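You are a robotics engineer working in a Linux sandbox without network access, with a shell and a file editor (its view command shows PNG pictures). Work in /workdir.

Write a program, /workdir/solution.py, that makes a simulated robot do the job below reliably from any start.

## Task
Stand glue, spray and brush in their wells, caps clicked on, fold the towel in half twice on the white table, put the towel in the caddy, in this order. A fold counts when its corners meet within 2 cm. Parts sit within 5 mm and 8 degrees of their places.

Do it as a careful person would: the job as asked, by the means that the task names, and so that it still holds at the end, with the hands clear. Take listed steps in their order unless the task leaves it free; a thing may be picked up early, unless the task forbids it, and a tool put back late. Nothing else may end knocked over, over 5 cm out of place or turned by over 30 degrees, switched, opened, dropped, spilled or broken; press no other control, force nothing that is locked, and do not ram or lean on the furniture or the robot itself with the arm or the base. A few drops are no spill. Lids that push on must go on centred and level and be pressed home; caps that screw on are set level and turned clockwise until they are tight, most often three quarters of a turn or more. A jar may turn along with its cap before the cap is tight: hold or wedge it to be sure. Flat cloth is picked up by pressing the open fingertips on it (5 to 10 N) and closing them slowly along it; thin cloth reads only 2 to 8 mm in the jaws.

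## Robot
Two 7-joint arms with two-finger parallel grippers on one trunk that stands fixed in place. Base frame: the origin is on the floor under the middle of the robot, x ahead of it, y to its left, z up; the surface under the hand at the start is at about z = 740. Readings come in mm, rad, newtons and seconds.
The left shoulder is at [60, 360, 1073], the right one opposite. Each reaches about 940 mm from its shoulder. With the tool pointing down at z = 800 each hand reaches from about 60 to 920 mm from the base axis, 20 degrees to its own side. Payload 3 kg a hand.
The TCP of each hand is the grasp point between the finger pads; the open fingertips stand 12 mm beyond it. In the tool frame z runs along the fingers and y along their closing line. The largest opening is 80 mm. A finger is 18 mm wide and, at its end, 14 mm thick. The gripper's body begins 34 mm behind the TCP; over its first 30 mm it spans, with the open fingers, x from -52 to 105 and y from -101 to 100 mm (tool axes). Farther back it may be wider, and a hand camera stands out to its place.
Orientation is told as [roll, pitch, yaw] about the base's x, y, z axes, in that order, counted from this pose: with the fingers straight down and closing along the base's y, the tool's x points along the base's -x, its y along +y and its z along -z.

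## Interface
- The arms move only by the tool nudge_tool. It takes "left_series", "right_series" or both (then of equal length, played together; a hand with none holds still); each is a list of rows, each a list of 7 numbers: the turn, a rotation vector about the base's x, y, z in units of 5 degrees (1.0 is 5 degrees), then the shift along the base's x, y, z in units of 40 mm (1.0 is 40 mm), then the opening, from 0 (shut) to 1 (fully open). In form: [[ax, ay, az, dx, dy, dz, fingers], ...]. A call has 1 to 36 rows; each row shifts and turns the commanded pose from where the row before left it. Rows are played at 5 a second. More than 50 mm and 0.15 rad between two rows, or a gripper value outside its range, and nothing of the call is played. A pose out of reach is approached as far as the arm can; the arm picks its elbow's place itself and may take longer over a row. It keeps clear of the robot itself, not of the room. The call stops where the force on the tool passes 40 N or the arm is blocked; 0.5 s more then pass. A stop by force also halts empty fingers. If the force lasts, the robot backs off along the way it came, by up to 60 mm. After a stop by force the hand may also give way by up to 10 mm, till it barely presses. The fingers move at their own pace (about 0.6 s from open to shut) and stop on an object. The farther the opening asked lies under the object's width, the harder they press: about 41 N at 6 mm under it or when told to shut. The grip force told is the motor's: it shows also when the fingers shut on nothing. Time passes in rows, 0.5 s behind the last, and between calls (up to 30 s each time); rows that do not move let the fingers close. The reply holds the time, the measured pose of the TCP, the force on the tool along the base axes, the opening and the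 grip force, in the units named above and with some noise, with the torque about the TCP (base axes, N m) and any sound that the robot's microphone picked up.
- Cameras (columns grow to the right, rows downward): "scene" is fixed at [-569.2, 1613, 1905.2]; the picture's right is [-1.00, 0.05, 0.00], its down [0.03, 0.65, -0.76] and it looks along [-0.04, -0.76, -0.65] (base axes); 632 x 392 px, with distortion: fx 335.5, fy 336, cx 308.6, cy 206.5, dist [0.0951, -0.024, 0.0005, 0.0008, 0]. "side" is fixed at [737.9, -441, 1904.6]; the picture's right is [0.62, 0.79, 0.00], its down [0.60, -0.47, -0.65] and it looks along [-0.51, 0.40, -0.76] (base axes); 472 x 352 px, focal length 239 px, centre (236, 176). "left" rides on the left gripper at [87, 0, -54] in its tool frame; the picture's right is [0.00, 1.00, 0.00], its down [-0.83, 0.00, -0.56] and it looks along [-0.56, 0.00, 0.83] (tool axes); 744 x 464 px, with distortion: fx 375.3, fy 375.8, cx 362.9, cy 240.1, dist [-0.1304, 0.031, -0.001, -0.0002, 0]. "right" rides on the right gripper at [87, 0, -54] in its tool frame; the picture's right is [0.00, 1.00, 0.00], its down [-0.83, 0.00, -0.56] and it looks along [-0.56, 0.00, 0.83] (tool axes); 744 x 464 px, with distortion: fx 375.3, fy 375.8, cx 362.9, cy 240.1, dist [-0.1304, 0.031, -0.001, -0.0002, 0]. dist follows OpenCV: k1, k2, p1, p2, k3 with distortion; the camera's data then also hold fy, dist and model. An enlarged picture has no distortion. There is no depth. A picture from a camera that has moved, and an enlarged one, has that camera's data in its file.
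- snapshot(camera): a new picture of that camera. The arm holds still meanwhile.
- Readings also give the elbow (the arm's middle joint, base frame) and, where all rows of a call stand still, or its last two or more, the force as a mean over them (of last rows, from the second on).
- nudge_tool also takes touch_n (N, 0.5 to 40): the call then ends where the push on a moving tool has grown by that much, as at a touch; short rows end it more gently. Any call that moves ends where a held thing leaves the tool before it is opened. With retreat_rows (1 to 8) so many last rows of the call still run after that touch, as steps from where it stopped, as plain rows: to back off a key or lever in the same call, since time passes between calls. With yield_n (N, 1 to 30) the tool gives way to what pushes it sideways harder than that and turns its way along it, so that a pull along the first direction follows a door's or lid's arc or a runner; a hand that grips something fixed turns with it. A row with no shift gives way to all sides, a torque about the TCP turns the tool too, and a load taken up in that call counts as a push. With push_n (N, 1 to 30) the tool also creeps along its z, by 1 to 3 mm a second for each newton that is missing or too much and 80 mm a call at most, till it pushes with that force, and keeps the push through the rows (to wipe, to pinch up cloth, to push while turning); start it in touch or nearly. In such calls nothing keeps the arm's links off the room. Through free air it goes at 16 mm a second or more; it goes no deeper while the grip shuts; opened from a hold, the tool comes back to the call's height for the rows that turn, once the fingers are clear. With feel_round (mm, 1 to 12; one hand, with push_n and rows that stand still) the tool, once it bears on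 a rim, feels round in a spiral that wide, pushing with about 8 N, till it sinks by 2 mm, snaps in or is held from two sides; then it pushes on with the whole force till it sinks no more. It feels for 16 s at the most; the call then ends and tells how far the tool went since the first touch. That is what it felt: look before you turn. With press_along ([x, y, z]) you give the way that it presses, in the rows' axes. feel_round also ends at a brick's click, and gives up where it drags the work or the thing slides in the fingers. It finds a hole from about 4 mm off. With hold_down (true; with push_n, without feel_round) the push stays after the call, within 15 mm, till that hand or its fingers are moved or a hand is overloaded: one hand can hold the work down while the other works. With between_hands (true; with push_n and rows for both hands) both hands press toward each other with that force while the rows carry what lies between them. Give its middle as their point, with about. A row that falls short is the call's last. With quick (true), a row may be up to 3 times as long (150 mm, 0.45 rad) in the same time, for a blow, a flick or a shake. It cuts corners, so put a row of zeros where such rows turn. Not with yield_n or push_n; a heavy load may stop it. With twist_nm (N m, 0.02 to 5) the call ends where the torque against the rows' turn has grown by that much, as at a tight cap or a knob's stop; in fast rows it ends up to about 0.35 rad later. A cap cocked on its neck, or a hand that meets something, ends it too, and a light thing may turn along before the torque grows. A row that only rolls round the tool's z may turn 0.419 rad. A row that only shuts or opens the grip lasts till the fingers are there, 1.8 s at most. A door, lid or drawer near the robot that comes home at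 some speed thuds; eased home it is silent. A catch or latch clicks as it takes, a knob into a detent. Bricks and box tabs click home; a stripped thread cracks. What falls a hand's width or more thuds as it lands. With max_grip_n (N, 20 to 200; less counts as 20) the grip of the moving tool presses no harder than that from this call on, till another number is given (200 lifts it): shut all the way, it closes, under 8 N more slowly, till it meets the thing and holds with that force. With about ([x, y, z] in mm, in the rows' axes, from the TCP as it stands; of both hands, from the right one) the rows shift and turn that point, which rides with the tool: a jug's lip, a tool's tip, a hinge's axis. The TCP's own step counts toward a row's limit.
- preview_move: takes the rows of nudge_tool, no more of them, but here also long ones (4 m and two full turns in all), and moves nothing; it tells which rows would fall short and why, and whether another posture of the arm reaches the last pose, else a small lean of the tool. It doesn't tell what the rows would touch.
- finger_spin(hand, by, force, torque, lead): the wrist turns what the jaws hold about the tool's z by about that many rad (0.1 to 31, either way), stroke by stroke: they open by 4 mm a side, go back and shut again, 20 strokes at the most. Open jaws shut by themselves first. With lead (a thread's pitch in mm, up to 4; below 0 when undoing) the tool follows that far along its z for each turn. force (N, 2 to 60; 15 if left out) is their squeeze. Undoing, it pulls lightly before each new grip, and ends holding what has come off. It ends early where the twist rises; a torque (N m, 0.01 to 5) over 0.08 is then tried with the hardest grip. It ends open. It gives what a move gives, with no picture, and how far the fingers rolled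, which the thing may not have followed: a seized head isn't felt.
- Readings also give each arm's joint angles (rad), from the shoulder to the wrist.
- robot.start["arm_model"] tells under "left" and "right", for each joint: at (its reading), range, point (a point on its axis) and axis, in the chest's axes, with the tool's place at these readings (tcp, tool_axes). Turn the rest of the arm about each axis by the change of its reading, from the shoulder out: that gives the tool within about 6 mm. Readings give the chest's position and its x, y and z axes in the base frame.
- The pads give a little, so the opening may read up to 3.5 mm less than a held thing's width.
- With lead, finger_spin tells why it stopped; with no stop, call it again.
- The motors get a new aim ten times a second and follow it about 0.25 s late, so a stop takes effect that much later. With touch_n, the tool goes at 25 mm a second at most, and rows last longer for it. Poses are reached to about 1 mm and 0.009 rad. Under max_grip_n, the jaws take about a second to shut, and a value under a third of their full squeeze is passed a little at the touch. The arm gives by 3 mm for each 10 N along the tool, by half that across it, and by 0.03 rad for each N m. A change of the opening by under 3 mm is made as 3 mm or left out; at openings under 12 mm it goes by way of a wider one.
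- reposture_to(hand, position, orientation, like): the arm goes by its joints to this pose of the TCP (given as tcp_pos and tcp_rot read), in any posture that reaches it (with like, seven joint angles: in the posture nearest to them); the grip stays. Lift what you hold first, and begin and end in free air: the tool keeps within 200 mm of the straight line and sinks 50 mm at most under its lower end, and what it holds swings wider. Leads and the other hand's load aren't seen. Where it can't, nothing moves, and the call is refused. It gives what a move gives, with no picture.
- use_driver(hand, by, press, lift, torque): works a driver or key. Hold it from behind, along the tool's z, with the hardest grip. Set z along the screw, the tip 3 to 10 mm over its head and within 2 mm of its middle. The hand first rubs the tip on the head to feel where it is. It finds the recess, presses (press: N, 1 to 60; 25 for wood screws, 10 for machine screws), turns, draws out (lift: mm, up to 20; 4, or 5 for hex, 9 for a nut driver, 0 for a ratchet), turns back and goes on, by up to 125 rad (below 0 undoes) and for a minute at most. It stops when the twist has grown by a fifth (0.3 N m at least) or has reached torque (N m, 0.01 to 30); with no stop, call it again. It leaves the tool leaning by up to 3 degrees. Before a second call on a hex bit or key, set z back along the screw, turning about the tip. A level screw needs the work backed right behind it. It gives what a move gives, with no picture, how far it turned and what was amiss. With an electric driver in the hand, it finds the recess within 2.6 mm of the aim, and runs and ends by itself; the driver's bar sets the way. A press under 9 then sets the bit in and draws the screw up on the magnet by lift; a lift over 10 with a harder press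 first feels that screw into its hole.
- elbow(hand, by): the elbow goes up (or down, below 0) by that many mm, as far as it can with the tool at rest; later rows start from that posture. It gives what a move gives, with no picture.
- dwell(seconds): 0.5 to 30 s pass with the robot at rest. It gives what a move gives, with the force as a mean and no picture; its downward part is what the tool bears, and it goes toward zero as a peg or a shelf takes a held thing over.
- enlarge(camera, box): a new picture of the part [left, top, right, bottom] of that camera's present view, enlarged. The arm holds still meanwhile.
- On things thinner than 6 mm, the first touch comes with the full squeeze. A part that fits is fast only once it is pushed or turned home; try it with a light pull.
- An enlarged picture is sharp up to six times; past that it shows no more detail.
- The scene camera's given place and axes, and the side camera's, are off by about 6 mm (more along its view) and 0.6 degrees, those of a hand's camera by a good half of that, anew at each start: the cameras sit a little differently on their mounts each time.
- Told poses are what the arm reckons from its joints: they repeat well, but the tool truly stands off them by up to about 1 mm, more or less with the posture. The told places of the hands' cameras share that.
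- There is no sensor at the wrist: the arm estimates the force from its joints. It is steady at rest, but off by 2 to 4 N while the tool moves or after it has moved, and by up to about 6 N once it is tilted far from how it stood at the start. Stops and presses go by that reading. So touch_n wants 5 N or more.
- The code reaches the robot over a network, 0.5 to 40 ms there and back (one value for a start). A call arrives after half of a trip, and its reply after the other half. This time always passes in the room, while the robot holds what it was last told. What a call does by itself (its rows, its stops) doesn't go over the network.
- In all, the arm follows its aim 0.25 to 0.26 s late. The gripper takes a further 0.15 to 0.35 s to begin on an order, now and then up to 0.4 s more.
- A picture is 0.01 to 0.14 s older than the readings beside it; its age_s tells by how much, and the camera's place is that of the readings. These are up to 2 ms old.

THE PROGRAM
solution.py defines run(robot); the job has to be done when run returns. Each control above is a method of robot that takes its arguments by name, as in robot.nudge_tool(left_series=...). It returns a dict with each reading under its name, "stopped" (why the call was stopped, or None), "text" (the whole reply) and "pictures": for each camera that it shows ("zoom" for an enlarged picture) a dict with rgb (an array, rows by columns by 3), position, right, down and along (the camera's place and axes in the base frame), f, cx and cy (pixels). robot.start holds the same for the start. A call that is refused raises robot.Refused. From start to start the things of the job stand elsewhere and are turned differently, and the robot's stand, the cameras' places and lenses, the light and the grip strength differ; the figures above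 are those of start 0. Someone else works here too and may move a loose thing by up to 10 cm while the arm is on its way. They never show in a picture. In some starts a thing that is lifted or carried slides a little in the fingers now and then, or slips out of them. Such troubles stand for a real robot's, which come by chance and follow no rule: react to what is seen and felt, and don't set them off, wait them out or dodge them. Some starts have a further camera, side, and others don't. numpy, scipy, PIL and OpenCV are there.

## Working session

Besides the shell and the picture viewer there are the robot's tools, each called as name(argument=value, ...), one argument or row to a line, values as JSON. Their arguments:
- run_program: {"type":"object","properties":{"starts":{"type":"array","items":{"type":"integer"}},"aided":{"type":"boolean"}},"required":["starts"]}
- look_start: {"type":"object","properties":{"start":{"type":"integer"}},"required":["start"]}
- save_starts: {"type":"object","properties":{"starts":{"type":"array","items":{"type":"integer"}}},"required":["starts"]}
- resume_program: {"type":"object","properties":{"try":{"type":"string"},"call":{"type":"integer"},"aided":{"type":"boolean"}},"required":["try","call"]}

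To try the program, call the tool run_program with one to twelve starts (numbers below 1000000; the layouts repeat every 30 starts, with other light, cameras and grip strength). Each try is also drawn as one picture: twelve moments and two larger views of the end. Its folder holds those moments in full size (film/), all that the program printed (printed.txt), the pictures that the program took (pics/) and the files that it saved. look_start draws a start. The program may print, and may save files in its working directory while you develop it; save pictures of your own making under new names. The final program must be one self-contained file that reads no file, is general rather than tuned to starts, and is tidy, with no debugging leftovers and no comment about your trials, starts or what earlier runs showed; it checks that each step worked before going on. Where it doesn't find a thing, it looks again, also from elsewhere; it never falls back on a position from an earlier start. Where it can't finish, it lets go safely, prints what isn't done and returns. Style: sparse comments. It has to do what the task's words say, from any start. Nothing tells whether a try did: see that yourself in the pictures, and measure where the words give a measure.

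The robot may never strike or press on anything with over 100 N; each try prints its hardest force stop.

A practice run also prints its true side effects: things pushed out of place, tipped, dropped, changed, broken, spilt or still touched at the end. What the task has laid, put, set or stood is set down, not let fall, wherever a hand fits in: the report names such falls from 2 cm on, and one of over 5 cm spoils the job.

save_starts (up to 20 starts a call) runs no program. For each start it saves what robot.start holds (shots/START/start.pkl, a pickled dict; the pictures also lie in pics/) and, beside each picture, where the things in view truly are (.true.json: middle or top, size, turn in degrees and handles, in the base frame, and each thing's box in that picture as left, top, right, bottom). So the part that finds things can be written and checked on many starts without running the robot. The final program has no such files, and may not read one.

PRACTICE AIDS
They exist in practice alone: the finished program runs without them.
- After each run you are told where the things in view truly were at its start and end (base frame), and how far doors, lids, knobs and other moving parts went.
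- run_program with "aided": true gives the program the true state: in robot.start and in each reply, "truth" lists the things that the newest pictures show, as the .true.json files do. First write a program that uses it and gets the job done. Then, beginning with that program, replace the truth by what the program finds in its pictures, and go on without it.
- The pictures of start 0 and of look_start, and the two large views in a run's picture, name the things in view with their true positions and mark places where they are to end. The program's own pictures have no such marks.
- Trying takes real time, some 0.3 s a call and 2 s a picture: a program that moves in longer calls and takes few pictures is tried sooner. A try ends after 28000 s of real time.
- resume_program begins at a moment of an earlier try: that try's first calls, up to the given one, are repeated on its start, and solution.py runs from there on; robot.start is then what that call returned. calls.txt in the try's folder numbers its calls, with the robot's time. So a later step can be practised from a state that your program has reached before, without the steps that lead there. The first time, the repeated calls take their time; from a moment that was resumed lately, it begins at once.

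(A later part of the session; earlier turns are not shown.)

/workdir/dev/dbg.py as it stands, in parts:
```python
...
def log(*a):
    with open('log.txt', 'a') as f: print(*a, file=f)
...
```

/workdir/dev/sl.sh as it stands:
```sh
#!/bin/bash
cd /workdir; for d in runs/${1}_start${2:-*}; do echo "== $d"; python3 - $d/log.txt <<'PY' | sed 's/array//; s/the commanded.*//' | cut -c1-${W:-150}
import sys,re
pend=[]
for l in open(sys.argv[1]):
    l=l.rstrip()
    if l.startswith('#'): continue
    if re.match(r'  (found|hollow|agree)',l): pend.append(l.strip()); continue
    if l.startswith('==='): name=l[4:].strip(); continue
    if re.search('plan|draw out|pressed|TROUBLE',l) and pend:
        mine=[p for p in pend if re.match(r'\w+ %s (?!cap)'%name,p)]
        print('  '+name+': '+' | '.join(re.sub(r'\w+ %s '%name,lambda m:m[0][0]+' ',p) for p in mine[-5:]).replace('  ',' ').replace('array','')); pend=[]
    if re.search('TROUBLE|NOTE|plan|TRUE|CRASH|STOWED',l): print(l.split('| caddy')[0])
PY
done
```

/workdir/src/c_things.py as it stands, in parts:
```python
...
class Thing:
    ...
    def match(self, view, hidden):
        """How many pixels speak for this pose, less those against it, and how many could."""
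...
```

run_program(
  starts=[66,67,68,69,70,71,72,73,74,75,76,77],
  aided=true,
)

```text
start 66: the program ran to its end; ended at 1431 s after 864 calls; force stops 1, the hardest at 40 N; side effects: none; picture: runs/118_start66/film.png
truly, at the start (base frame, mm): glue stick middle [499.0, 169.0, 786.0], turned 84.0 degrees; bed spray middle [487.0, 48.0, 792.0], turned 84.0 degrees; nozzle brush middle [610.0, 95.0, 752.0], turned 174.0 degrees; glue cap middle [547.0, 42.0, 757.0], turned 84.0 degrees; spray cap middle [559.0, 163.0, 760.0], turned 84.0 degrees; towel middle [477.0, -239.0, 763.0], its own corners [[431.0, -234.0, 741.0], [445.0, -327.0, 760.0], [438.0, -351.0, 768.0], [549.0, -146.0, 741.0]], 23% lying open; white table top [696.0, -283.0, 740.0], turned -90.0 degrees; caddy top [548.0, 102.0, 744.0], turned 84.0 degrees; fan carrier middle [686.0, 539.0, 764.0], turned 0.0 degrees; caddy middle [518.0, 105.0, 756.0], turned 84.0 degrees; winder leaflet middle [985.0, -393.0, 873.0], turned -90.0 degrees
truly, at the end (base frame, mm): glue stick middle [398.0, 47.0, 786.0], turned 80.0 degrees; bed spray middle [406.0, 117.0, 792.0], turned 84.0 degrees; nozzle brush middle [412.0, 187.0, 795.0], turned -95.0 degrees; glue cap middle [398.0, 47.0, 822.0], turned 85.0 degrees; spray cap middle [406.0, 117.0, 830.0], turned 84.0 degrees; towel middle [529.0, 97.0, 748.0], its own corners [[559.0, -3.0, 750.0], [566.0, -2.0, 750.0], [573.0, 2.0, 747.0], [570.0, 7.0, 753.0]], 26% lying open; white table top [696.0, -283.0, 740.0], turned -90.0 degrees; caddy top [548.0, 102.0, 744.0], turned 84.0 degrees; folded teal t-shirt middle [511.0, -741.0, 771.0], turned -89.0 degrees; folded teal t-shirt middle [520.0, -737.0, 750.0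], turned -91.0 degrees; fan carrier middle [686.0, 539.0, 764.0], turned 0.0 degrees

start 67: the program ran to its end; ended at 673 s after 446 calls; force stops 0; side effects: none; picture: runs/118_start67/film.png
truly, at the start (base frame, mm): glue stick middle [396.0, 247.0, 786.0], turned 165.0 degrees; bed spray middle [513.0, 215.0, 792.0], turned 165.0 degrees; nozzle brush middle [487.0, 345.0, 752.0], turned -105.0 degrees; glue cap middle [529.0, 273.0, 757.0], turned 165.0 degrees; spray cap middle [411.0, 305.0, 760.0], turned 165.0 degrees; towel middle [466.0, -181.0, 764.0], its own corners [[390.0, -194.0, 743.0], [476.0, -263.0, 741.0], [424.0, -212.0, 795.0], [479.0, -82.0, 741.0]], 23% lying open; white table top [646.0, -183.0, 740.0], turned -90.0 degrees; caddy top [470.0, 284.0, 744.0], turned 165.0 degrees; caddy middle [462.0, 255.0, 756.0], turned 165.0 degrees; fan carrier middle [636.0, 639.0, 764.0], turned 0.0 degrees
truly, at the end (base frame, mm): glue stick middle [500.0, 127.0, 786.0], turned 165.0 degrees; bed spray middle [433.0, 146.0, 792.0], turned 166.0 degrees; nozzle brush middle [366.0, 162.0, 795.0], turned 165.0 degrees; glue cap middle [500.0, 127.0, 822.0], turned 166.0 degrees; spray cap middle [433.0, 146.0, 830.0], turned 149.0 degrees; towel middle [477.0, 274.0, 748.0], its own corners [[576.0, 305.0, 752.0], [579.0, 298.0, 745.0], [579.0, 300.0, 746.0], [578.0, 310.0, 751.0]], 27% lying open; white table top [646.0, -183.0, 740.0], turned -90.0 degrees; caddy top [470.0, 284.0, 744.0], turned 165.0 degrees; folded teal t-shirt middle [461.0, -641.0, 771.0], turned -89.0 degrees; folded teal t-shirt middle [469.0, -637.0, 750.0], turned -91.0 degrees; fan carrier middle [636.0, 639.0, 764.0], turned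 0.0 degrees

start 68: the program ran to its end; ended at 1541 s after 921 calls; force stops 0; side effects: none; picture: runs/118_start68/film.png
truly, at the start (base frame, mm): glue stick middle [691.0, 80.0, 786.0], turned 1.0 degrees; bed spray middle [569.0, 78.0, 792.0], turned 1.0 degrees; nozzle brush middle [629.0, -39.0, 752.0], turned 91.0 degrees; glue cap middle [569.0, 18.0, 757.0], turned 1.0 degrees; spray cap middle [691.0, 20.0, 760.0], turned 1.0 degrees; towel middle [586.0, -268.0, 765.0], its own corners [[542.0, -280.0, 743.0], [612.0, -358.0, 742.0], [523.0, -287.0, 752.0], [606.0, -137.0, 741.0]], 20% lying open; white table top [746.0, -283.0, 740.0], turned -90.0 degrees; caddy top [629.0, 24.0, 744.0], turned 1.0 degrees; caddy middle [629.0, 54.0, 756.0], turned 1.0 degrees
truly, at the end (base frame, mm): glue stick middle [559.0, 166.0, 786.0], turned 0.0 degrees; bed spray middle [629.0, 167.0, 792.0], turned 0.0 degrees; nozzle brush middle [697.0, 166.0, 795.0], turned -179.0 degrees; glue cap middle [559.0, 166.0, 822.0], turned -1.0 degrees; spray cap middle [629.0, 167.0, 830.0], turned 0.0 degrees; towel middle [628.0, 37.0, 749.0], its own corners [[536.0, -13.0, 745.0], [562.0, -14.0, 752.0], [543.0, -25.0, 746.0], [541.0, -22.0, 745.0]], 26% lying open; white table top [746.0, -283.0, 740.0], turned -90.0 degrees; caddy top [629.0, 24.0, 744.0], turned 0.0 degrees; folded teal t-shirt middle [561.0, -741.0, 771.0], turned -89.0 degrees; folded teal t-shirt middle [569.0, -737.0, 750.0], turned -91.0 degrees

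start 69: the program ran to its end; ended at 1520 s after 970 calls; force stops 0; side effects: none; picture: runs/118_start69/film.png
truly, at the start (base frame, mm): glue stick middle [428.0, 334.0, 786.0], turned 85.0 degrees; bed spray middle [416.0, 213.0, 792.0], turned 85.0 degrees; nozzle brush middle [540.0, 261.0, 752.0], turned 175.0 degrees; glue cap middle [476.0, 207.0, 757.0], turned 85.0 degrees; spray cap middle [488.0, 328.0, 760.0], turned 85.0 degrees; towel middle [431.0, -160.0, 764.0], its own corners [[383.0, -165.0, 742.0], [428.0, -270.0, 750.0], [426.0, -155.0, 794.0], [471.0, -30.0, 741.0]], 25% lying open; white table top [646.0, -183.0, 740.0], turned -90.0 degrees; caddy top [477.0, 267.0, 744.0], turned 85.0 degrees; fan carrier middle [636.0, 639.0, 764.0], turned 0.0 degrees; caddy middle [447.0, 270.0, 756.0], turned 85.0 degrees; box leaflet middle [935.0, 157.0, 873.0], turned -90.0 degrees; winder leaflet middle [935.0, -293.0, 873.0], turned -90.0 degrees
truly, at the end (base frame, mm): glue stick middle [327.0, 211.0, 786.0], turned 85.0 degrees; bed spray middle [334.0, 281.0, 792.0], turned 83.0 degrees; nozzle brush middle [342.0, 353.0, 795.0], turned -6.0 degrees; glue cap middle [327.0, 211.0, 822.0], turned 83.0 degrees; spray cap middle [334.0, 281.0, 830.0], turned 84.0 degrees; towel middle [656.0, -108.0, 750.0], its own corners [[517.0, -1.0, 749.0], [571.0, -86.0, 741.0], [818.0, -68.0, 756.0], [780.0, -59.0, 758.0]], 43% lying open; white table top [646.0, -183.0, 740.0], turned -90.0 degrees; caddy top [477.0, 267.0, 744.0], turned 84.0 degrees; folded teal t-shirt middle [461.0, -641.0, 771.0], turned -89.0 degrees; folded teal t-shirt middle [469.0, -637.0, 750.0], turned -91.0 degrees; caddy middle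 [447.0, 270.0, 756.0], turned 84.0 degrees; fan carrier middle [636.0, 639.0, 764.0], turned 0.0 degrees
Not done: folding the towel twice; putting the towel in the caddy (the towel could not be folded evenly).

start 70: the program ran to its end; ended at 1457 s after 870 calls; force stops 0; side effects: none; picture: runs/118_start70/film.png
truly, at the start (base frame, mm): glue stick middle [441.0, 255.0, 786.0], turned 174.0 degrees; bed spray middle [563.0, 242.0, 792.0], turned 174.0 degrees; nozzle brush middle [517.0, 366.0, 752.0], turned -96.0 degrees; glue cap middle [569.0, 301.0, 757.0], turned 174.0 degrees; spray cap middle [448.0, 315.0, 760.0], turned 174.0 degrees; towel middle [415.0, -184.0, 766.0], its own corners [[367.0, -192.0, 743.0], [422.0, -284.0, 741.0], [340.0, -222.0, 761.0], [466.0, -83.0, 741.0]], 18% lying open; white table top [646.0, -183.0, 740.0], turned -90.0 degrees; caddy top [509.0, 303.0, 744.0], turned 174.0 degrees; caddy middle [506.0, 273.0, 756.0], turned 174.0 degrees; fan carrier middle [636.0, 639.0, 764.0], turned 0.0 degrees
truly, at the end (base frame, mm): glue stick middle [563.0, 154.0, 786.0], turned 174.0 degrees; bed spray middle [493.0, 161.0, 792.0], turned 174.0 degrees; nozzle brush middle [423.0, 169.0, 795.0], turned 175.0 degrees; glue cap middle [563.0, 154.0, 822.0], turned 159.0 degrees; spray cap middle [493.0, 161.0, 830.0], turned 173.0 degrees; towel middle [507.0, 297.0, 749.0], its own corners [[595.0, 355.0, 752.0], [593.0, 348.0, 753.0], [598.0, 351.0, 745.0], [593.0, 355.0, 745.0]], 25% lying open; white table top [646.0, -183.0, 740.0], turned -90.0 degrees; caddy top [509.0, 303.0, 744.0], turned 174.0 degrees; folded teal t-shirt middle [461.0, -641.0, 771.0], turned -89.0 degrees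; folded teal t-shirt middle [470.0, -637.0, 750.0], turned -91.0 degrees; fan carrier middle [636.0, 639.0, 764.0], turned 0.0 degrees

start 71: the program ran to its end; ended at 482 s after 345 calls; force stops 0; side effects: none; picture: runs/118_start71/film.png
truly, at the start (base frame, mm): glue stick middle [541.0, 218.0, 786.0], turned -14.0 degrees; bed spray middle [423.0, 247.0, 792.0], turned -14.0 degrees; nozzle brush middle [452.0, 118.0, 752.0], turned 76.0 degrees; glue cap middle [408.0, 188.0, 757.0], turned -14.0 degrees; spray cap middle [527.0, 160.0, 760.0], turned -14.0 degrees; towel middle [515.0, -121.0, 764.0], its own corners [[472.0, -137.0, 741.0], [511.0, -221.0, 761.0], [498.0, -126.0, 786.0], [546.0, -33.0, 741.0]], 22% lying open; white table top [696.0, -133.0, 740.0], turned -90.0 degrees; caddy top [468.0, 179.0, 744.0], turned -14.0 degrees; caddy middle [475.0, 208.0, 756.0], turned -14.0 degrees; fan carrier middle [686.0, 689.0, 764.0], turned 0.0 degrees
truly, at the end (base frame, mm): glue stick middle [434.0, 335.0, 786.0], turned -29.0 degrees; bed spray middle [501.0, 319.0, 792.0], turned -14.0 degrees; nozzle brush middle [571.0, 302.0, 795.0], turned 167.0 degrees; glue cap middle [434.0, 335.0, 822.0], turned -13.0 degrees; spray cap middle [501.0, 319.0, 830.0], turned 2.0 degrees; towel middle [457.0, 178.0, 748.0], its own corners [[491.0, 78.0, 745.0], [498.0, 79.0, 745.0], [501.0, 83.0, 747.0], [503.0, 93.0, 751.0]], 26% lying open; white table top [696.0, -133.0, 740.0], turned -90.0 degrees; caddy top [468.0, 179.0, 744.0], turned -14.0 degrees; folded teal t-shirt middle [511.0, -591.0, 771.0], turned -89.0 degrees; folded teal t-shirt middle [520.0, -587.0, 750.0], turned -91.0 degrees; caddy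 middle [475.0, 208.0, 756.0], turned -14.0 degrees

start 72: the program ran to its end; ended at 488 s after 354 calls; force stops 0; side effects: none; picture: runs/118_start72/film.png
truly, at the start (base frame, mm): glue stick middle [477.0, 154.0, 786.0], turned -128.0 degrees; bed spray middle [551.0, 250.0, 792.0], turned -128.0 degrees; nozzle brush middle [422.0, 275.0, 752.0], turned -38.0 degrees; glue cap middle [504.0, 287.0, 757.0], turned -128.0 degrees; spray cap middle [429.0, 190.0, 760.0], turned -128.0 degrees; towel middle [514.0, -253.0, 767.0], its own corners [[471.0, -273.0, 744.0], [550.0, -341.0, 757.0], [459.0, -308.0, 757.0], [521.0, -135.0, 741.0]], 19% lying open; white table top [696.0, -283.0, 740.0], turned -90.0 degrees; caddy top [471.0, 236.0, 744.0], turned -128.0 degrees; caddy middle [495.0, 218.0, 756.0], turned -128.0 degrees; fan carrier middle [686.0, 539.0, 764.0], turned 0.0 degrees
truly, at the end (base frame, mm): glue stick middle [628.0, 205.0, 786.0], turned -128.0 degrees; bed spray middle [585.0, 149.0, 792.0], turned -98.0 degrees; nozzle brush middle [541.0, 94.0, 795.0], turned 143.0 degrees; glue cap middle [628.0, 205.0, 822.0], turned -142.0 degrees; spray cap middle [585.0, 149.0, 830.0], turned -127.0 degrees; towel middle [468.0, 238.0, 752.0], its own corners [[371.0, 218.0, 755.0], [372.0, 219.0, 757.0], [376.0, 220.0, 745.0], [371.0, 217.0, 748.0]], 24% lying open; white table top [696.0, -283.0, 740.0], turned -90.0 degrees; caddy top [471.0, 236.0, 744.0], turned -128.0 degrees; folded teal t-shirt middle [511.0, -741.0, 771.0], turned -89.0 degrees; folded teal t-shirt middle [519.0, -737.0, 750.0], turned -91.0 degrees; fan carrier middle [686.0, 539.0, 764.0], turned 0.0 degrees

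start 73: the program ran to its end; ended at 550 s after 447 calls; force stops 0; side effects: none; picture: runs/118_start73/film.png
truly, at the start (base frame, mm): glue stick middle [467.0, 252.0, 786.0], turned -21.0 degrees; bed spray middle [353.0, 296.0, 792.0], turned -21.0 degrees; nozzle brush middle [366.0, 164.0, 752.0], turned 69.0 degrees; glue cap middle [331.0, 240.0, 757.0], turned -21.0 degrees; spray cap middle [445.0, 196.0, 760.0], turned -21.0 degrees; towel middle [480.0, -170.0, 768.0], its own corners [[430.0, -198.0, 741.0], [503.0, -256.0, 760.0], [416.0, -216.0, 782.0], [475.0, -48.0, 741.0]], 18% lying open; white table top [646.0, -134.0, 740.0], turned -90.0 degrees; caddy top [389.0, 223.0, 744.0], turned -21.0 degrees; caddy middle [400.0, 251.0, 756.0], turned -21.0 degrees; fan carrier middle [636.0, 689.0, 764.0], turned 0.0 degrees
truly, at the end (base frame, mm): glue stick middle [375.0, 381.0, 786.0], turned -21.0 degrees; bed spray middle [440.0, 356.0, 792.0], turned -21.0 degrees; nozzle brush middle [504.0, 330.0, 795.0], turned -21.0 degrees; glue cap middle [331.0, 240.0, 757.0], turned -21.0 degrees; spray cap middle [440.0, 356.0, 830.0], turned -21.0 degrees; towel middle [480.0, -170.0, 768.0], its own corners [[430.0, -198.0, 741.0], [503.0, -256.0, 760.0], [416.0, -216.0, 782.0], [475.0, -48.0, 741.0]], 18% lying open; white table top [646.0, -134.0, 740.0], turned -90.0 degrees; caddy top [389.0, 223.0, 744.0], turned -21.0 degrees; folded teal t-shirt middle [461.0, -591.0, 771.0], turned -89.0 degrees; folded teal t-shirt middle [469.0, -587.0, 750.0], turned -91.0 degrees; caddy middle [400.0, 251.0, 756.0], turned -21.0 degrees; fan carrier middle [636.0, 689.0, 764.0], turned 0.0 degrees
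Not done: standing glue, spray and brush in their wells, caps on; folding the towel twice; putting the towel in the caddy (the glue cap could not be put in place).

start 74: the program ran to its end; ended at 554 s after 385 calls; force stops 0; side effects: none; picture: runs/118_start74/film.png
truly, at the start (base frame, mm): glue stick middle [600.0, 228.0, 786.0], turned 69.0 degrees; bed spray middle [556.0, 114.0, 792.0], turned 69.0 degrees; nozzle brush middle [688.0, 127.0, 752.0], turned 159.0 degrees; glue cap middle [612.0, 92.0, 757.0], turned 69.0 degrees; spray cap middle [656.0, 206.0, 760.0], turned 69.0 degrees; towel middle [466.0, -280.0, 767.0], its own corners [[411.0, -286.0, 742.0], [460.0, -381.0, 743.0], [428.0, -291.0, 805.0], [494.0, -153.0, 741.0]], 22% lying open; white table top [646.0, -233.0, 740.0], turned -90.0 degrees; caddy top [629.0, 150.0, 744.0], turned 69.0 degrees; caddy middle [601.0, 161.0, 756.0], turned 69.0 degrees; fan carrier middle [636.0, 589.0, 764.0], turned 0.0 degrees
truly, at the end (base frame, mm): glue stick middle [470.0, 137.0, 786.0], turned 67.0 degrees; bed spray middle [496.0, 202.0, 792.0], turned 54.0 degrees; nozzle brush middle [521.0, 267.0, 795.0], turned -20.0 degrees; glue cap middle [470.0, 137.0, 822.0], turned 68.0 degrees; spray cap middle [496.0, 202.0, 830.0], turned 68.0 degrees; towel middle [614.0, 144.0, 753.0], its own corners [[638.0, 51.0, 746.0], [631.0, 46.0, 746.0], [620.0, 46.0, 746.0], [635.0, 48.0, 752.0]], 24% lying open; white table top [646.0, -233.0, 740.0], turned -90.0 degrees; caddy top [629.0, 150.0, 744.0], turned 69.0 degrees; folded teal t-shirt middle [461.0, -691.0, 771.0], turned -89.0 degrees; folded teal t-shirt middle [469.0, -687.0, 750.0], turned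 -91.0 degrees; fan carrier middle [636.0, 589.0, 764.0], turned 0.0 degrees

start 75: the program ran to its end; ended at 1424 s after 861 calls; force stops 1, the hardest at 40 N; side effects: none; picture: runs/118_start75/film.png
truly, at the start (base frame, mm): glue stick middle [551.0, 169.0, 786.0], turned 13.0 degrees; bed spray middle [432.0, 141.0, 792.0], turned 13.0 degrees; nozzle brush middle [517.0, 40.0, 752.0], turned 103.0 degrees; glue cap middle [445.0, 82.0, 757.0], turned 13.0 degrees; spray cap middle [564.0, 110.0, 760.0], turned 13.0 degrees; towel middle [471.0, -377.0, 763.0], its own corners [[423.0, -388.0, 741.0], [468.0, -486.0, 741.0], [524.0, -391.0, 782.0], [505.0, -256.0, 741.0]], 24% lying open; white table top [646.0, -333.0, 740.0], turned -90.0 degrees; caddy top [503.0, 101.0, 744.0], turned 13.0 degrees; caddy middle [496.0, 130.0, 756.0], turned 13.0 degrees; fan carrier middle [636.0, 489.0, 764.0], turned 0.0 degrees
truly, at the end (base frame, mm): glue stick middle [402.0, 225.0, 786.0], turned 13.0 degrees; bed spray middle [469.0, 241.0, 792.0], turned 28.0 degrees; nozzle brush middle [538.0, 256.0, 795.0], turned -168.0 degrees; glue cap middle [402.0, 225.0, 822.0], turned 12.0 degrees; spray cap middle [469.0, 241.0, 830.0], turned -1.0 degrees; towel middle [643.0, -211.0, 746.0], its own corners [[795.0, -232.0, 751.0], [746.0, -334.0, 758.0], [460.0, -313.0, 744.0], [548.0, -141.0, 749.0]], 63% lying open; white table top [646.0, -333.0, 740.0], turned -90.0 degrees; caddy top [503.0, 101.0, 744.0], turned 13.0 degrees; folded teal t-shirt middle [461.0, -791.0, 771.0], turned -89.0 degrees; folded teal t-shirt middle [470.0, -787.0, 750.0], turned -91.0 degrees; fan carrier middle [636.0, 489.0, 764.0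], turned 0.0 degrees
Not done: folding the towel twice; putting the towel in the caddy (the towel could not be folded evenly).

start 76: the program ran to its end; ended at 388 s after 295 calls; force stops 0; side effects: none; picture: runs/118_start76/film.png
truly, at the start (base frame, mm): glue stick middle [534.0, 142.0, 786.0], turned -14.0 degrees; bed spray middle [416.0, 172.0, 792.0], turned -14.0 degrees; nozzle brush middle [445.0, 43.0, 752.0], turned 76.0 degrees; glue cap middle [401.0, 114.0, 757.0], turned -14.0 degrees; spray cap middle [519.0, 84.0, 760.0], turned -14.0 degrees; towel middle [436.0, -273.0, 767.0], its own corners [[382.0, -262.0, 749.0], [417.0, -354.0, 759.0], [372.0, -283.0, 803.0], [485.0, -183.0, 743.0]], 21% lying open; white table top [646.0, -283.0, 740.0], turned -90.0 degrees; caddy top [461.0, 104.0, 744.0], turned -14.0 degrees; caddy middle [468.0, 133.0, 756.0], turned -14.0 degrees
truly, at the end (base frame, mm): glue stick middle [458.0, 79.0, 757.0], turned 23.0 degrees; bed spray middle [416.0, 172.0, 792.0], turned -14.0 degrees; nozzle brush middle [439.0, 25.0, 752.0], turned 80.0 degrees; glue cap middle [401.0, 114.0, 757.0], turned -14.0 degrees; spray cap middle [412.0, 55.0, 760.0], turned 25.0 degrees; towel middle [436.0, -273.0, 767.0], its own corners [[382.0, -262.0, 749.0], [417.0, -354.0, 759.0], [372.0, -283.0, 803.0], [485.0, -183.0, 743.0]], 21% lying open; white table top [646.0, -283.0, 740.0], turned -90.0 degrees; caddy top [461.0, 104.0, 744.0], turned -14.0 degrees; folded teal t-shirt middle [461.0, -741.0, 771.0], turned -89.0 degrees; folded teal t-shirt middle [469.0, -737.0, 750.0], turned -91.0 degrees; fan carrier middle [636.0, 539.0, 764.0], turned 0.0 degrees
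Not done: standing glue, spray and brush in their wells, caps on; folding the towel twice; putting the towel in the caddy (the glue could not be put in place).

start 77: the program ran to its end; ended at 1466 s after 867 calls; force stops 0; side effects: none; picture: runs/118_start77/film.png
truly, at the start (base frame, mm): glue stick middle [558.0, 129.0, 786.0], turned 156.0 degrees; bed spray middle [669.0, 79.0, 792.0], turned 156.0 degrees; nozzle brush middle [664.0, 211.0, 752.0], turned -114.0 degrees; glue cap middle [694.0, 133.0, 757.0], turned 156.0 degrees; spray cap middle [583.0, 184.0, 760.0], turned 156.0 degrees; towel middle [550.0, -275.0, 766.0], its own corners [[497.0, -282.0, 744.0], [554.0, -375.0, 748.0], [475.0, -305.0, 762.0], [602.0, -170.0, 741.0]], 19% lying open; white table top [746.0, -283.0, 740.0], turned -90.0 degrees; caddy top [637.0, 154.0, 744.0], turned 156.0 degrees; caddy middle [625.0, 126.0, 756.0], turned 156.0 degrees; fan carrier middle [736.0, 539.0, 764.0], turned 0.0 degrees
truly, at the end (base frame, mm): glue stick middle [643.0, -5.0, 786.0], turned 155.0 degrees; bed spray middle [579.0, 24.0, 792.0], turned 156.0 degrees; nozzle brush middle [515.0, 53.0, 795.0], turned 155.0 degrees; glue cap middle [643.0, -5.0, 822.0], turned 155.0 degrees; spray cap middle [579.0, 24.0, 830.0], turned 155.0 degrees; towel middle [671.0, -319.0, 746.0], its own corners [[869.0, -293.0, 757.0], [606.0, -291.0, 743.0], [468.0, -287.0, 741.0], [643.0, -370.0, 742.0]], 44% lying open; white table top [746.0, -283.0, 740.0], turned -90.0 degrees; caddy top [637.0, 154.0, 744.0], turned 156.0 degrees; folded teal t-shirt middle [561.0, -741.0, 771.0], turned -89.0 degrees; folded teal t-shirt middle [570.0, -737.0, 750.0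], turned -91.0 degrees
Not done: folding the towel twice; putting the towel in the caddy (the towel could not be folded evenly).
```

```bash
cd /workdir && cat > dev/fl.sh <<'EOF'
#!/bin/bash
cd /workdir; r=$1; shift
for s in "$@"; do echo == $s; grep -E "^(VAR|DRAPE|TAUT|SHEET|RISE|FLAT|STRIP|FOLDED|TAKE up|AGAIN|REL PACK|REL dragged|IN TRAY|EVEN|NOTE|CRASH|FAILED|ACT|   own)" runs/${r}_start$s/log.txt | grep -v straightened | sed 's/np.float64//g' | awk '/^   own/{match($0,/\[\[.*\]\]/); o=substr($0,RSTART,RLENGTH); gsub(/\[-?[0-9]+, -?[0-9]+, /,"",o); gsub(/[][,]/,"",o); n=split(o,z," "); o="z"; for(i=1;i<=n;i++) o=o" "z[i]-740; next} /^ACT/{a=a" "$2; next} /^TAUT/{t=$3; next} /^DRAPE/{d=$2; next} /^SHEET/{sub(/SHEET /,""); sub(/area /,""); gsub(/\. /," "); gsub(/\.\]/,"]"); gsub(/  +/," "); print a,t,d,"|",$0,o; t="";d="";a=""; next} /^RISE/{sub(/\] \[\[.*/,"]")} /^FOLDED/{print $1,$2,$6,$7; next} /^TAKE/{sub(/\[\[.*\]\]/,"")} {print}' | cut -c1-120; done
EOF
bash dev/fl.sh 118 69 75 77
```

```text
== 69
NOTE no well
   | 1 0.24 [162 206] [ 442 -151] [57 19 56 7] z 2 10 54 1
 two 454 plain | 2 0.44 [287 289] [ 587 -226] [ 18 8 252 6] z 2 1 1 1
 two 269 plain | 3 0.99 [314 318] [ 542 -128] [3 5 7 1] z 3 1 9 10
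RISE [(10.4), (11.6)]
 two 291 edge | 4 1.00 [317 320] [ 540 -103] [4 6 2 6] z 1 8 1 11
RISE [(4.8), (11.1)]
 two 286 edge | 5 0.99 [317 317] [ 545 -121] [3 3 7 3] z 5 1 1 2
RISE [(5.6), (3.8)]
FLAT at call 322 431.6
STRIP top-bottom [[-2, -3, 4], [2, -3, 2]]
 fold1   | 6 0.50 [158 320] [489 -71] [3 4 2 3] z 1 4 6 5
FOLDED 1 True True
RISE [(7.7), (7.6)]
TAKE up  [2.9, 3.8] [1, 0]
 fold2   | 7 0.49 [157 315] [491 -69] [2 3 4 2] z 1 4 6 6
AGAIN True [157. 315.] [2. 3. 4. 2.]
TAKE up  [3.2, 4.6] [0, -1]
 fold2   | 8 0.48 [160 312] [493 -71] [7 5 6 7] z 1 4 6 6
AGAIN True [160. 312.] [7. 5. 6. 7.]
TAKE up  [2.9, 3.5] [0, 0]
 fold2   | 9 0.49 [159 318] [491 -68] [6 5 4 4] z 1 4 6 7
AGAIN True [159. 318.] [6. 5. 4. 4.]
TAKE up  [11.6, 4.1] [-1, 0]
 fold2   | 10 0.49 [158 314] [493 -69] [6 3 4 3] z 1 4 6 6
AGAIN True [158. 314.] [6. 3. 4. 3.]
TAKE up  [9.0, 4.1] [1, -1]
REL PACKET spread 43 / 43 [[1, 2, 4], [-2, -2, 8], [-1, -4, 11], [35, 18, 9]] [29.6, 29.9]
 fold2   | 11 0.27 [172 179] [496 -18] [18 6 18 22] z 4 8 11 9
FOLDED 2 True False
 one  plain | 12 0.26 [171 175] [495 -17] [19 9 14 18] z 4 7 9 9
 two 190 plain | 13 0.29 [151 297] [ 670 -172] [ 5 73 133 6] z 10 12 22 3
 two 189 plain | 14 0.63 [285 314] [636 -75] [ 12 96 118 21] z 1 27 1 16
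 two 282 edge | 15 0.90 [312 314] [ 569 -121] [ 3 12 25 7] z 6 1 3 21
 two 284 edge | 16 1.00 [317 318] [ 541 -115] [6 3 5 5] z 1 16 1 9
RISE [(12.5), (2.7)]
 two 288 edge | 17 1.00 [317 319] [ 542 -117] [1 6 2 5] z 4 1 11 3
RISE [(4.7), (5.7)]
FLAT at call 582 873.0
STRIP top-bottom [[1, -3, 2], [3, -3, 5]]
 fold1   | 18 0.51 [159 321] [489 -71] [5 5 3 4] z 7 3 1 2
FOLDED 1 True True
RISE [(7.0), (4.3)]
TAKE up  [2.9, 4.1] [1, 0]
 fold2   | 19 0.49 [159 318] [490 -68] [5 4 5 5] z 6 3 1 2
AGAIN True [159. 318.] [5. 4. 5. 5.]
TAKE up  [2.6, 4.6] [1, 0]
 fold2   | 20 0.48 [160 313] [492 -69] [6 9 6 7] z 6 3 1 2
AGAIN True [160. 313.] [6. 9. 6. 7.]
TAKE up  [11.3, 4.6] [1, 0]
 fold2   | 21 0.49 [157 312] [495 -70] [5 3 3 2] z 6 3 1 2
AGAIN True [157. 312.] [5. 3. 3. 2.]
TAKE up  [11.9, 4.1] [1, 0]
 fold2   | 22 0.49 [158 313] [497 -70] [5 4 4 5] z 6 4 1 2
AGAIN True [158. 313.] [5. 4. 4. 5.]
TAKE up  [9.3, 4.1] [1, -1]
REL PACKET spread 105 / 105 [[20, 34, 2], [44, 40, 1], [-20, -34, 5], [-20, -42, 6]] [29.9, 29.9]
 fold2   | 23 0.29 [184 200] [473 -25] [48 28 5 41] z 2 1 5 6
FOLDED 2 True False
   | 24 0.29 [185 199] [474 -25] [49 29 6 40] z 2 1 5 6
 two 331 plain | 25 0.29 [123 328] [ 657 -106] [ 65 13 7 113] z 1 15 1 12
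 two 301 plain | 26 0.60 [275 332] [ 633 -104] [103 1 39 112] z 9 21 1 6
 two 326 plain | 27 0.75 [310 313] [ 597 -108] [ 2 6 136 13] z 5 6 19 8
 two 284 edge | 28 0.98 [315 322] [ 542 -120] [ 3 9 2 14] z 5 1 1 1
RISE [(5.7), (7.8)]
 two 280 edge | 29 0.99 [316 317] [ 545 -112] [2 2 9 2] z 5 9 13 7
RISE [(9.8), (8.4)]
 two 285 edge | 30 0.99 [318 318] [ 544 -123] [7 3 8 4] z 4 1 1 1
RISE [(4.0), (5.1)]
FLAT at call 853 1324.5
STRIP top-bottom [[0, -6, 0], [3, -3, 0]]
 fold1   | 31 0.50 [159 321] [489 -70] [5 4 3 5] z 6 6 3 3
FOLDED 1 True True
RISE [(6.0), (8.7)]
TAKE up  [2.9, 3.8] [2, 0]
 fold2   | 32 0.50 [158 320] [490 -70] [6 4 3 7] z 6 6 3 3
AGAIN True [158. 320.] [6. 4. 3. 7.]
TAKE up  [2.3, 4.6] [0, -1]
 fold2   | 33 0.48 [166 318] [490 -75] [19 16 13 13] z 6 6 4 3
AGAIN True [166. 318.] [19. 16. 13. 13.]
TAKE up  [3.5, 4.3] [1, -1]
REL PACKET spread 26 / 26 [[-7, -8, 1], [7, 0, 4], [9, 12, 1], [-9, 0, 9]] [30.4, 30.2]
 fold2   | 34 0.27 [169 171] [495 -26] [14 10 12 19] z 1 4 1 9
FOLDED 2 True False
FAILED the towel could not be folded evenly
== 75
   | 1 0.23 [166 179] [ 483 -377] [54 17 38 4] z 1 1 42 1
 two 418 plain | 2 0.40 [212 393] [ 593 -298] [192 3 6 196] z 1 23 1 1
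 two 215 plain | 3 0.71 [283 292] [ 615 -276] [ 6 52 12 3] z 6 1 8 1
 two 282 edge | 4 0.99 [316 318] [ 541 -246] [5 3 3 2] z 1 1 5 12
RISE [(1.5), (-5.0)]
FLAT at call 245 328.9
STRIP top-bottom [[2, -2, 2], [1, 1, 1]]
 fold1   | 5 0.50 [159 319] [ 488 -212] [5 3 4 4] z 3 5 4 1
FOLDED 1 True True
RISE [(2.1), (-2.1)]
TAKE up  [2.9, 4.5] [1, 1]
 fold2   | 6 0.49 [159 314] [ 492 -209] [9 6 5 5] z 3 5 3 1
AGAIN True [159. 314.] [9. 6. 5. 5.]
TAKE up  [3.5, 3.8] [1, 0]
REL PACKET spread 32 / 32 [[27, 6, 18], [-4, -1, 19], [-3, -2, 16], [3, 1, 16]] [30.4, 30.1]
 fold2   | 7 0.27 [164 173] [ 492 -107] [ 3 7 13 15] z 18 19 16 16
FOLDED 2 True False
 one  plain | 8 0.44 [158 286] [ 665 -248] [ 7 16 5 8] z 10 24 11 6
 two 117 plain | 9 0.43 [156 298] [ 619 -256] [20 41 10 9] z 3 1 1 17
 one  plain | 10 0.34 [157 301] [ 658 -248] [ 30 51 28 125] z 1 9 1 16
 two 259 plain | 11 0.38 [159 301] [ 661 -224] [ 6 32 58 9] z 2 20 7 10
 two 349 plain | 12 0.30 [108 347] [ 637 -282] [15 56 28 35] z 12 1 2 10
NOTE separate []
NOTE mishap the right hand was stopped on its way: out of reach
 two 345 plain | 13 0.29 [102 370] [ 641 -207] [35 63 16 35] z 28 1 6 15
 two 431 plain | 14 0.47 [225 396] [ 596 -262] [195 190 15 12] z 11 2 1 1
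 two 263 plain | 15 0.97 [314 315] [ 574 -255] [ 6 10 9 8] z 7 1 10 21
RISE [(5.1), (3.0)]
FLAT at call 485 756.6
STRIP top-bottom [[1, 1, 2], [4, 1, 8]]
 fold1   | 16 0.50 [161 318] [ 487 -209] [11 10 3 6] z 17 3 1 9
FOLDED 1 True True
RISE [(11.8), (5.1)]
TAKE up  [2.9, 3.5] [0, 1]
 fold2   | 17 0.49 [158 315] [ 489 -212] [10 8 3 3] z 17 1 1 9
AGAIN True [158. 315.] [10.  8.  3.  3.]
TAKE up  [2.9, 3.8] [2, 1]
 fold2   | 18 0.49 [158 316] [ 491 -216] [10 9 5 4] z 18 1 1 9
AGAIN True [158. 316.] [10.  9.  5.  4.]
TAKE up  [3.8, 4.2] [2, 2]
REL PACKET spread 22 / 23 [[14, 6, 20], [2, -1, 3], [-2, 1, 6], [-4, -8, 13]] [29.8, 30.1]
 fold2   | 19 0.26 [165 165] [ 494 -112] [ 5 8 12 14] z 20 3 6 13
FOLDED 2 True True
EVEN [164.9 165. ] 41 2.0 slack 2.4
 one  plain | 20 0.30 [139 372] [ 606 -232] [106 84 7 15] z 1 1 1 8
 two 304 plain | 21 0.35 [170 395] [ 667 -308] [152 108 46 2] z 1 1 1 6
 two 257 plain | 22 0.74 [296 314] [ 559 -273] [ 7 17 15 75] z 5 14 11 1
 two 280 edge | 23 0.98 [315 318] [ 558 -238] [ 4 11 11 14] z 3 1 8 12
RISE [(3.2), (15.4)]
 two 278 edge | 24 0.99 [316 317] [ 541 -241] [ 5 4 10 7] z 7 8 2 6
RISE [(5.2), (8.8)]
 two 281 edge | 25 0.99 [318 318] [ 541 -250] [4 8 5 9] z 4 6 5 2
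RISE [(0.6), (5.2)]
FLAT at call 709 1151.7
STRIP top-bottom [[-1, -7, 6], [2, -1, 2]]
 fold1   | 26 0.51 [159 321] [ 489 -210] [5 4 3 7] z 2 5 7 8
FOLDED 1 True True
RISE [(7.2), (2.5)]
TAKE up  [2.9, 3.8] [2, 1]
 fold2   | 27 0.47 [159 305] [ 491 -209] [9 5 5 6] z 2 4 7 8
AGAIN False [159. 305.] [9. 5. 5. 6.]
   | 28 0.47 [159 305] [ 491 -210] [9 5 5 7] z 2 4 7 8
FOLDED 2 False False
 one  plain | 29 0.51 [276 312] [ 599 -266] [ 19 240 7 34] z 6 1 13 12
 two 281 edge | 30 0.97 [315 317] [ 551 -264] [ 8 5 12 2] z 11 23 4 1
RISE [(4.5), (0.1)]
FLAT at call 800 1306.0
STRIP top-bottom [[1, -17, -2], [17, -15, 1]]
 fold1   | 31 0.51 [160 327] [ 489 -212] [ 6 22 9 5] z 5 2 3 3
FOLDED 1 True False
 one  plain | 32 0.42 [204 305] [ 608 -273] [ 11 64 10 159] z 38 1 2 9
 two 161 plain | 33 0.63 [242 304] [ 628 -227] [ 3 56 25 15] z 11 18 4 9
NOTE mishap the towel could not be spread out
FAILED the towel could not be folded evenly
== 77
NOTE desync left [ -0.   1. -10.]
NOTE desync left [ 1. -1. 11.]
   | 1 0.18 [103 216] [ 555 -274] [47 11 17 45] z 4 8 22 1
 two 406 plain | 2 0.45 [282 303] [ 586 -295] [ 2 19 245 16] z 17 27 2 1
 two 178 plain | 3 0.42 [232 270] [ 615 -353] [ 60 117 42 6] z 1 34 1 1
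 one  plain | 4 0.41 [158 386] [ 684 -294] [ 77 109 40 79] z 1 6 14 50
 one  plain | 5 0.44 [191 402] [ 677 -308] [167 152 2 22] z 2 17 15 1
 two 170 plain | 6 0.45 [201 382] [ 633 -413] [ 27 134 179 21] z 11 1 1 22
 one  plain | 7 0.40 [160 378] [ 661 -327] [111 20 24 132] z 10 1 1 1
 one  plain | 8 0.29 [125 387] [ 653 -332] [ 4 49 22 98] z 3 35 6 1
 two 235 plain | 9 0.43 [189 429] [ 638 -408] [ 25 163 164 18] z 7 20 17 1
 one  plain | 10 0.34 [160 389] [ 680 -329] [148 143 11 7] z 12 1 1 1
 one  plain | 11 0.33 [131 405] [ 673 -358] [ 17 112 29 101] z 1 1 5 4
 one  plain | 12 0.32 [157 377] [ 699 -340] [ 5 143 150 4] z 4 1 7 1
 one  plain | 13 0.36 [158 409] [ 685 -373] [140 16 103 53] z 12 28 2 29
 one  plain | 14 0.21 [128 263] [ 774 -305] [ 1 45 8 119] z 9 5 17 19
 one  plain | 15 0.32 [187 256] [ 778 -308] [ 8 59 46 13] z 19 1 17 1
 one  plain | 16 0.25 [170 191] [ 784 -337] [10 3 25 89] z 5 1 1 1
 one  plain | 17 0.35 [183 313] [ 719 -261] [ 7 49 35 165] z 1 3 1 12
 two 211 plain | 18 0.99 [315 317] [ 549 -308] [5 3 7 5] z 3 1 5 11
RISE [(-2.3), (0.8)]
FLAT at call 481 814.4
STRIP top-bottom [[0, -3, 2], [-2, -4, 3]]
 fold1   | 19 0.50 [161 320] [ 523 -260] [4 4 5 8] z 4 3 1 1
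FOLDED 1 True True
RISE [(0.5), (-0.9)]
TAKE up  [3.0, 4.2] [2, 0]
 fold2   | 20 0.49 [161 317] [ 524 -266] [11 8 5 8] z 5 3 1 1
AGAIN True [161. 317.] [11.  8.  5.  8.]
TAKE up  [3.4, 4.2] [0, 0]
NOTE separate ['left', 'right']
 fold2   | 21 0.49 [162 320] [ 524 -268] [12 14 6 9] z 5 3 1 1
AGAIN True [162. 320.] [12. 14.  6.  9.]
TAKE up  [3.4, 4.2] [-1, -1]
NOTE separate ['left', 'right']
 fold2   | 22 0.47 [163 308] [ 525 -265] [12 14 8 13] z 5 1 2 1
AGAIN True [163. 308.] [12. 14.  8. 13.]
TAKE up  [3.4, 4.6] [0, -1]
NOTE separate ['left', 'right']
 fold2   | 23 0.49 [163 320] [ 525 -266] [10 15 8 12] z 6 1 2 1
AGAIN True [163. 320.] [10. 15.  8. 12.]
TAKE up  [3.4, 4.9] [1, -1]
REL PACKET spread 30 / 31 [[10, 13, 8], [14, 2, 4], [-10, -2, 2], [-12, -8, 4]] [30.0, 29.6]
 fold2   | 24 0.27 [169 174] [ 530 -196] [16 10 13 20] z 7 4 2 4
FOLDED 2 True False
 one  plain | 25 0.46 [158 312] [ 695 -326] [ 9 65 3 2] z 9 6 5 6
 two 111 plain | 26 0.45 [173 332] [ 586 -336] [66 63 53 8] z 1 2 8 1
 two 240 plain | 27 0.83 [294 316] [ 563 -320] [ 9 6 30 18] z 1 15 8 1
 two 254 plain | 28 0.71 [279 291] [ 568 -321] [ 1 18 19 27] z 1 21 7 19
 two 235 plain | 29 0.78 [274 316] [ 573 -311] [15 2 6 44] z 1 15 4 1
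 two 280 edge | 30 0.99 [316 317] [ 578 -292] [ 6 4 19 6] z 3 1 1 1
 smooth   | 31 0.99 [317 317] [ 578 -293] [ 7 5 18 5] z 3 1 1 1
RISE [(-1.0), (2.3)]
FLAT at call 757 1289.3
STRIP top-bottom [[-12, 15, 3], [2, 4, 1]]
 fold1   | 32 0.51 [160 320] [ 526 -263] [5 3 2 5] z 9 6 6 7
FOLDED 1 True True
RISE [(7.1), (2.4)]
TAKE up  [2.7, 3.8] [-1, -1]
 fold2   | 33 0.49 [158 315] [ 528 -264] [5 3 2 5] z 10 6 6 4
AGAIN True [158. 315.] [5. 3. 2. 5.]
TAKE up  [3.0, 4.6] [-1, -1]
 fold2   | 34 0.49 [157 313] [ 529 -265] [2 3 2 5] z 9 6 6 4
AGAIN True [157. 313.] [2. 3. 2. 5.]
TAKE up  [10.6, 4.2] [-1, 0]
 fold2   | 35 0.48 [158 305] [ 531 -269] [2 3 1 6] z 9 6 5 3
AGAIN False [158. 305.] [2. 3. 1. 6.]
   | 36 0.48 [158 305] [ 531 -269] [1 2 2 6] z 9 6 5 3
FOLDED 2 False False
FAILED the towel could not be folded evenly
```

```bash
cd /workdir && W=200 bash dev/sl.sh 118 73; W=200 bash dev/sl.sh 118 76
```

```text
== runs/118_start73
  glue: a 0.68 [468. 252.] | f (([468. , 252.4, 785.8]), 0, 0)
  plan direct left [-65.   0.   0.] [-65.   0.   0.]
  spray: a 0.69 [353. 297.] | f (([352.8, 296.7, 792. ]), 0, 0)
  plan indirect right [86.  0.  0.] [86.  0.  0.]
  spray: a 0.74 [389. 215.] | f (([388.8, 215.1, 792. ]), 0, 0)
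  plan direct left [-29.   0.   0.] [-29.   0.   0.]
  brush: a 0.83 [353. 169. 340.] | f (([366.4, 163.8, 751.6]), 90, -20)
  plan direct left [-200.  -15.    0.] [70. 75. -0.]
NOTE right brush [512. 348. 845.]
   TRUE brush [507.0, 338.0, 796.0] tilt 10 yaw -21.0 
   TRUE brush [504.0, 330.0, 795.0] tilt 0 yaw -21.0 
NOTE straightened left 0 [ 0.1 -0.6 -0.   2.8 -0.   0.9 -1.2]
  glue cap: f (([332. , 239.4, 757.4]), 0, 0) | a 0.77 [332. 240.] | h 1 0.97 0.0 | h 1 0.88 0.01 | f (([331.9, 239.6, 757.4]), 0, 0)
  plan direct right [116.   0.   0.] [116.   0.   0.]
TROUBLE the glue cap is no longer where it was seen
   TRUE glue cap [331.0, 240.0, 757.0] tilt 0 yaw -21.0 
  glue cap: a 0.72 [332. 239.] | h 1 0.89 -0.01 | h 1 0.82 0.0 | f (([331.5, 239.4, 757.4]), 0, 0)
  plan direct right [116.   0.   0.] [116.   0.   0.]
TROUBLE the glue cap is no longer where it was seen
   TRUE glue cap [331.0, 240.0, 757.0] tilt 0 yaw -21.0 
  spray cap: a 0.67 [446. 196.] | h 1 0.84 0.04 | h 1 0.92 0.05 | f (([445.6, 195.9, 760. ]), 0, 0)
  plan direct left [-43.   0.   0.] [-43.   0.   0.]
  glue cap: a 0.76 [332. 239.] | h 1 0.97 0.0 | h 1 0.88 0.0 | f (([331.8, 238.8, 757.4]), 0, 0)
  plan direct right [116.   0.   0.] [116.   0.   0.]
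TROUBLE the glue cap is no longer where it was seen
   TRUE glue cap [331.0, 240.0, 757.0] tilt 0 yaw -21.0 
  glue cap: a 0.69 [331. 240.] | h 1 0.88 -0.02 | h 1 0.83 -0.02 | f (([331.1, 240.1, 757.4]), 0, 0)
  plan direct right [116.   0.   0.] [116.   0.   0.]
TROUBLE the glue cap is no longer where it was seen
   TRUE glue cap [331.0, 240.0, 757.0] tilt 0 yaw -21.0 
  glue cap: a 0.71 [332. 240.] | h 1 0.89 -0.01 | h 1 0.84 -0.03 | f (([332.3, 240.1, 757.4]), 0, 0)
  plan direct right [116.   0.   0.] [116.   0.   0.]
TROUBLE the glue cap is no longer where it was seen
   TRUE glue cap [331.0, 240.0, 757.0] tilt 0 yaw -21.0 
  glue cap: a 0.72 [332. 240.] | h 1 0.88 -0.01 | h 1 0.83 -0.03 | f (([332.2, 240.2, 757.4]), 0, 0)
  plan direct right [116.   0.   0.] [116.   0.   0.]
TROUBLE the glue cap is no longer where it was seen
   TRUE glue cap [331.0, 240.0, 757.0] tilt 0 yaw -21.0 
  glue cap: a 0.71 [332. 240.] | h 1 0.88 -0.01 | h 1 0.83 -0.03 | f (([332.1, 240.1, 757.4]), 0, 0)
  plan direct right [116.   0.   0.] [116.   0.   0.]
TROUBLE the glue cap is no longer where it was seen
   TRUE glue cap [331.0, 240.0, 757.0] tilt 0 yaw -21.0 
  glue cap: a 0.69 [332. 240.] | h 1 0.89 -0.01 | h 1 0.83 -0.04 | f (([331.9, 239.7, 757.4]), 0, 0)
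  plan direct right [116.   0.   0.] [116.   0.   0.]
TROUBLE the glue cap is no longer where it was seen
   TRUE glue cap [331.0, 240.0, 757.0] tilt 0 yaw -21.0 
  glue cap: a 0.72 [331. 238.] | h 1 0.88 -0.02 | h 1 0.83 -0.01 | f (([331.1, 238.1, 757.4]), 0, 0)
  plan direct right [116.   0.   0.] [116.   0.   0.]
TROUBLE the glue cap is no longer where it was seen
   TRUE glue cap [331.0, 240.0, 757.0] tilt 0 yaw -21.0 
  glue cap: a 0.7 [332. 239.] | h 1 0.88 -0.01 | h 1 0.83 -0.02 | f (([332.3, 239.1, 757.4]), 0, 0)
  plan direct right [116.   0.   0.] [116.   0.   0.]
TROUBLE the glue cap is no longer where it was seen
   TRUE glue cap [331.0, 240.0, 757.0] tilt 0 yaw -21.0 
== runs/118_start76
  glue: a 0.76 [534. 140.] | f (([534.5, 140.3, 785.8]), 0, 0)
  plan direct left [-45.   0.   0.] [-60.   0.   0.]
TROUBLE the left hand was stopped on its way: stopped in row 6 (left hand): the held thing left the tool; 
   TRUE glue [529.0, 89.0, 757.0] tilt 90 yaw 23.0 
  glue: a 0.85 [525. 95. 292.] | f (([527.4, 89.1, 757.4]), 90, -67) | a 0.92 [525. 95. 292.] | f (([527.7, 88.2, 757.4]), 90, -67)
NOTE draw out glue
  glue: a 0.88 [525. 94. 292.] | f (([527.2, 87.8, 757.4]), 90, -67) | a 0.87 [525. 95. 292.] | f (([527.8, 88.5, 757.4]), 90, -67)
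NOTE draw out glue
  glue: a 0.76 [503. 95. 292.] | f (([505.4, 89.1, 757.4]), 90, -67) | a 0.77 [504. 97. 292.] | f (([506.3, 90.2, 757.4]), 90, -67)
NOTE draw out glue
  glue: a 0.77 [481. 95. 292.] | f (([484.1, 88.4, 757.4]), 90, -67) | a 0.75 [482. 95. 292.] | f (([485.1, 88.6, 757.4]), 90, -67)
NOTE draw out glue
  glue: a 0.91 [461. 92. 292.] | f (([463.9, 85.7, 757.4]), 90, -67) | a 0.87 [463. 93. 292.] | f (([465.3, 86.4, 757.4]), 90, -67)
NOTE draw out glue
  glue: a 0.85 [442. 89. 292.] | f (([444.2, 82.8, 757.4]), 90, -67) | a 0.82 [443. 90. 292.] | f (([445.2, 83.3, 757.4]), 90, -67)
NOTE draw out glue
  glue: a 0.86 [458. 82. 292.] | f (([460.4, 75.5, 757.4]), 90, -67) | a 0.88 [458. 82. 292.] | f (([460.3, 76. , 757.4]), 90, -67)
NOTE draw out glue
  glue: a 0.91 [447. 100. 292.] | f (([449.4, 93.7, 757.4]), 90, -67) | a 0.89 [448. 101. 292.] | f (([451. , 94.5, 757.4]), 90, -67)
NOTE draw out glue
  glue: a 0.85 [451. 92. 292.] | f (([453.6, 86. , 757.4]), 90, -67) | a 0.85 [452. 92. 292.] | f (([454.3, 85.6, 757.4]), 90, -67)
NOTE draw out glue
```

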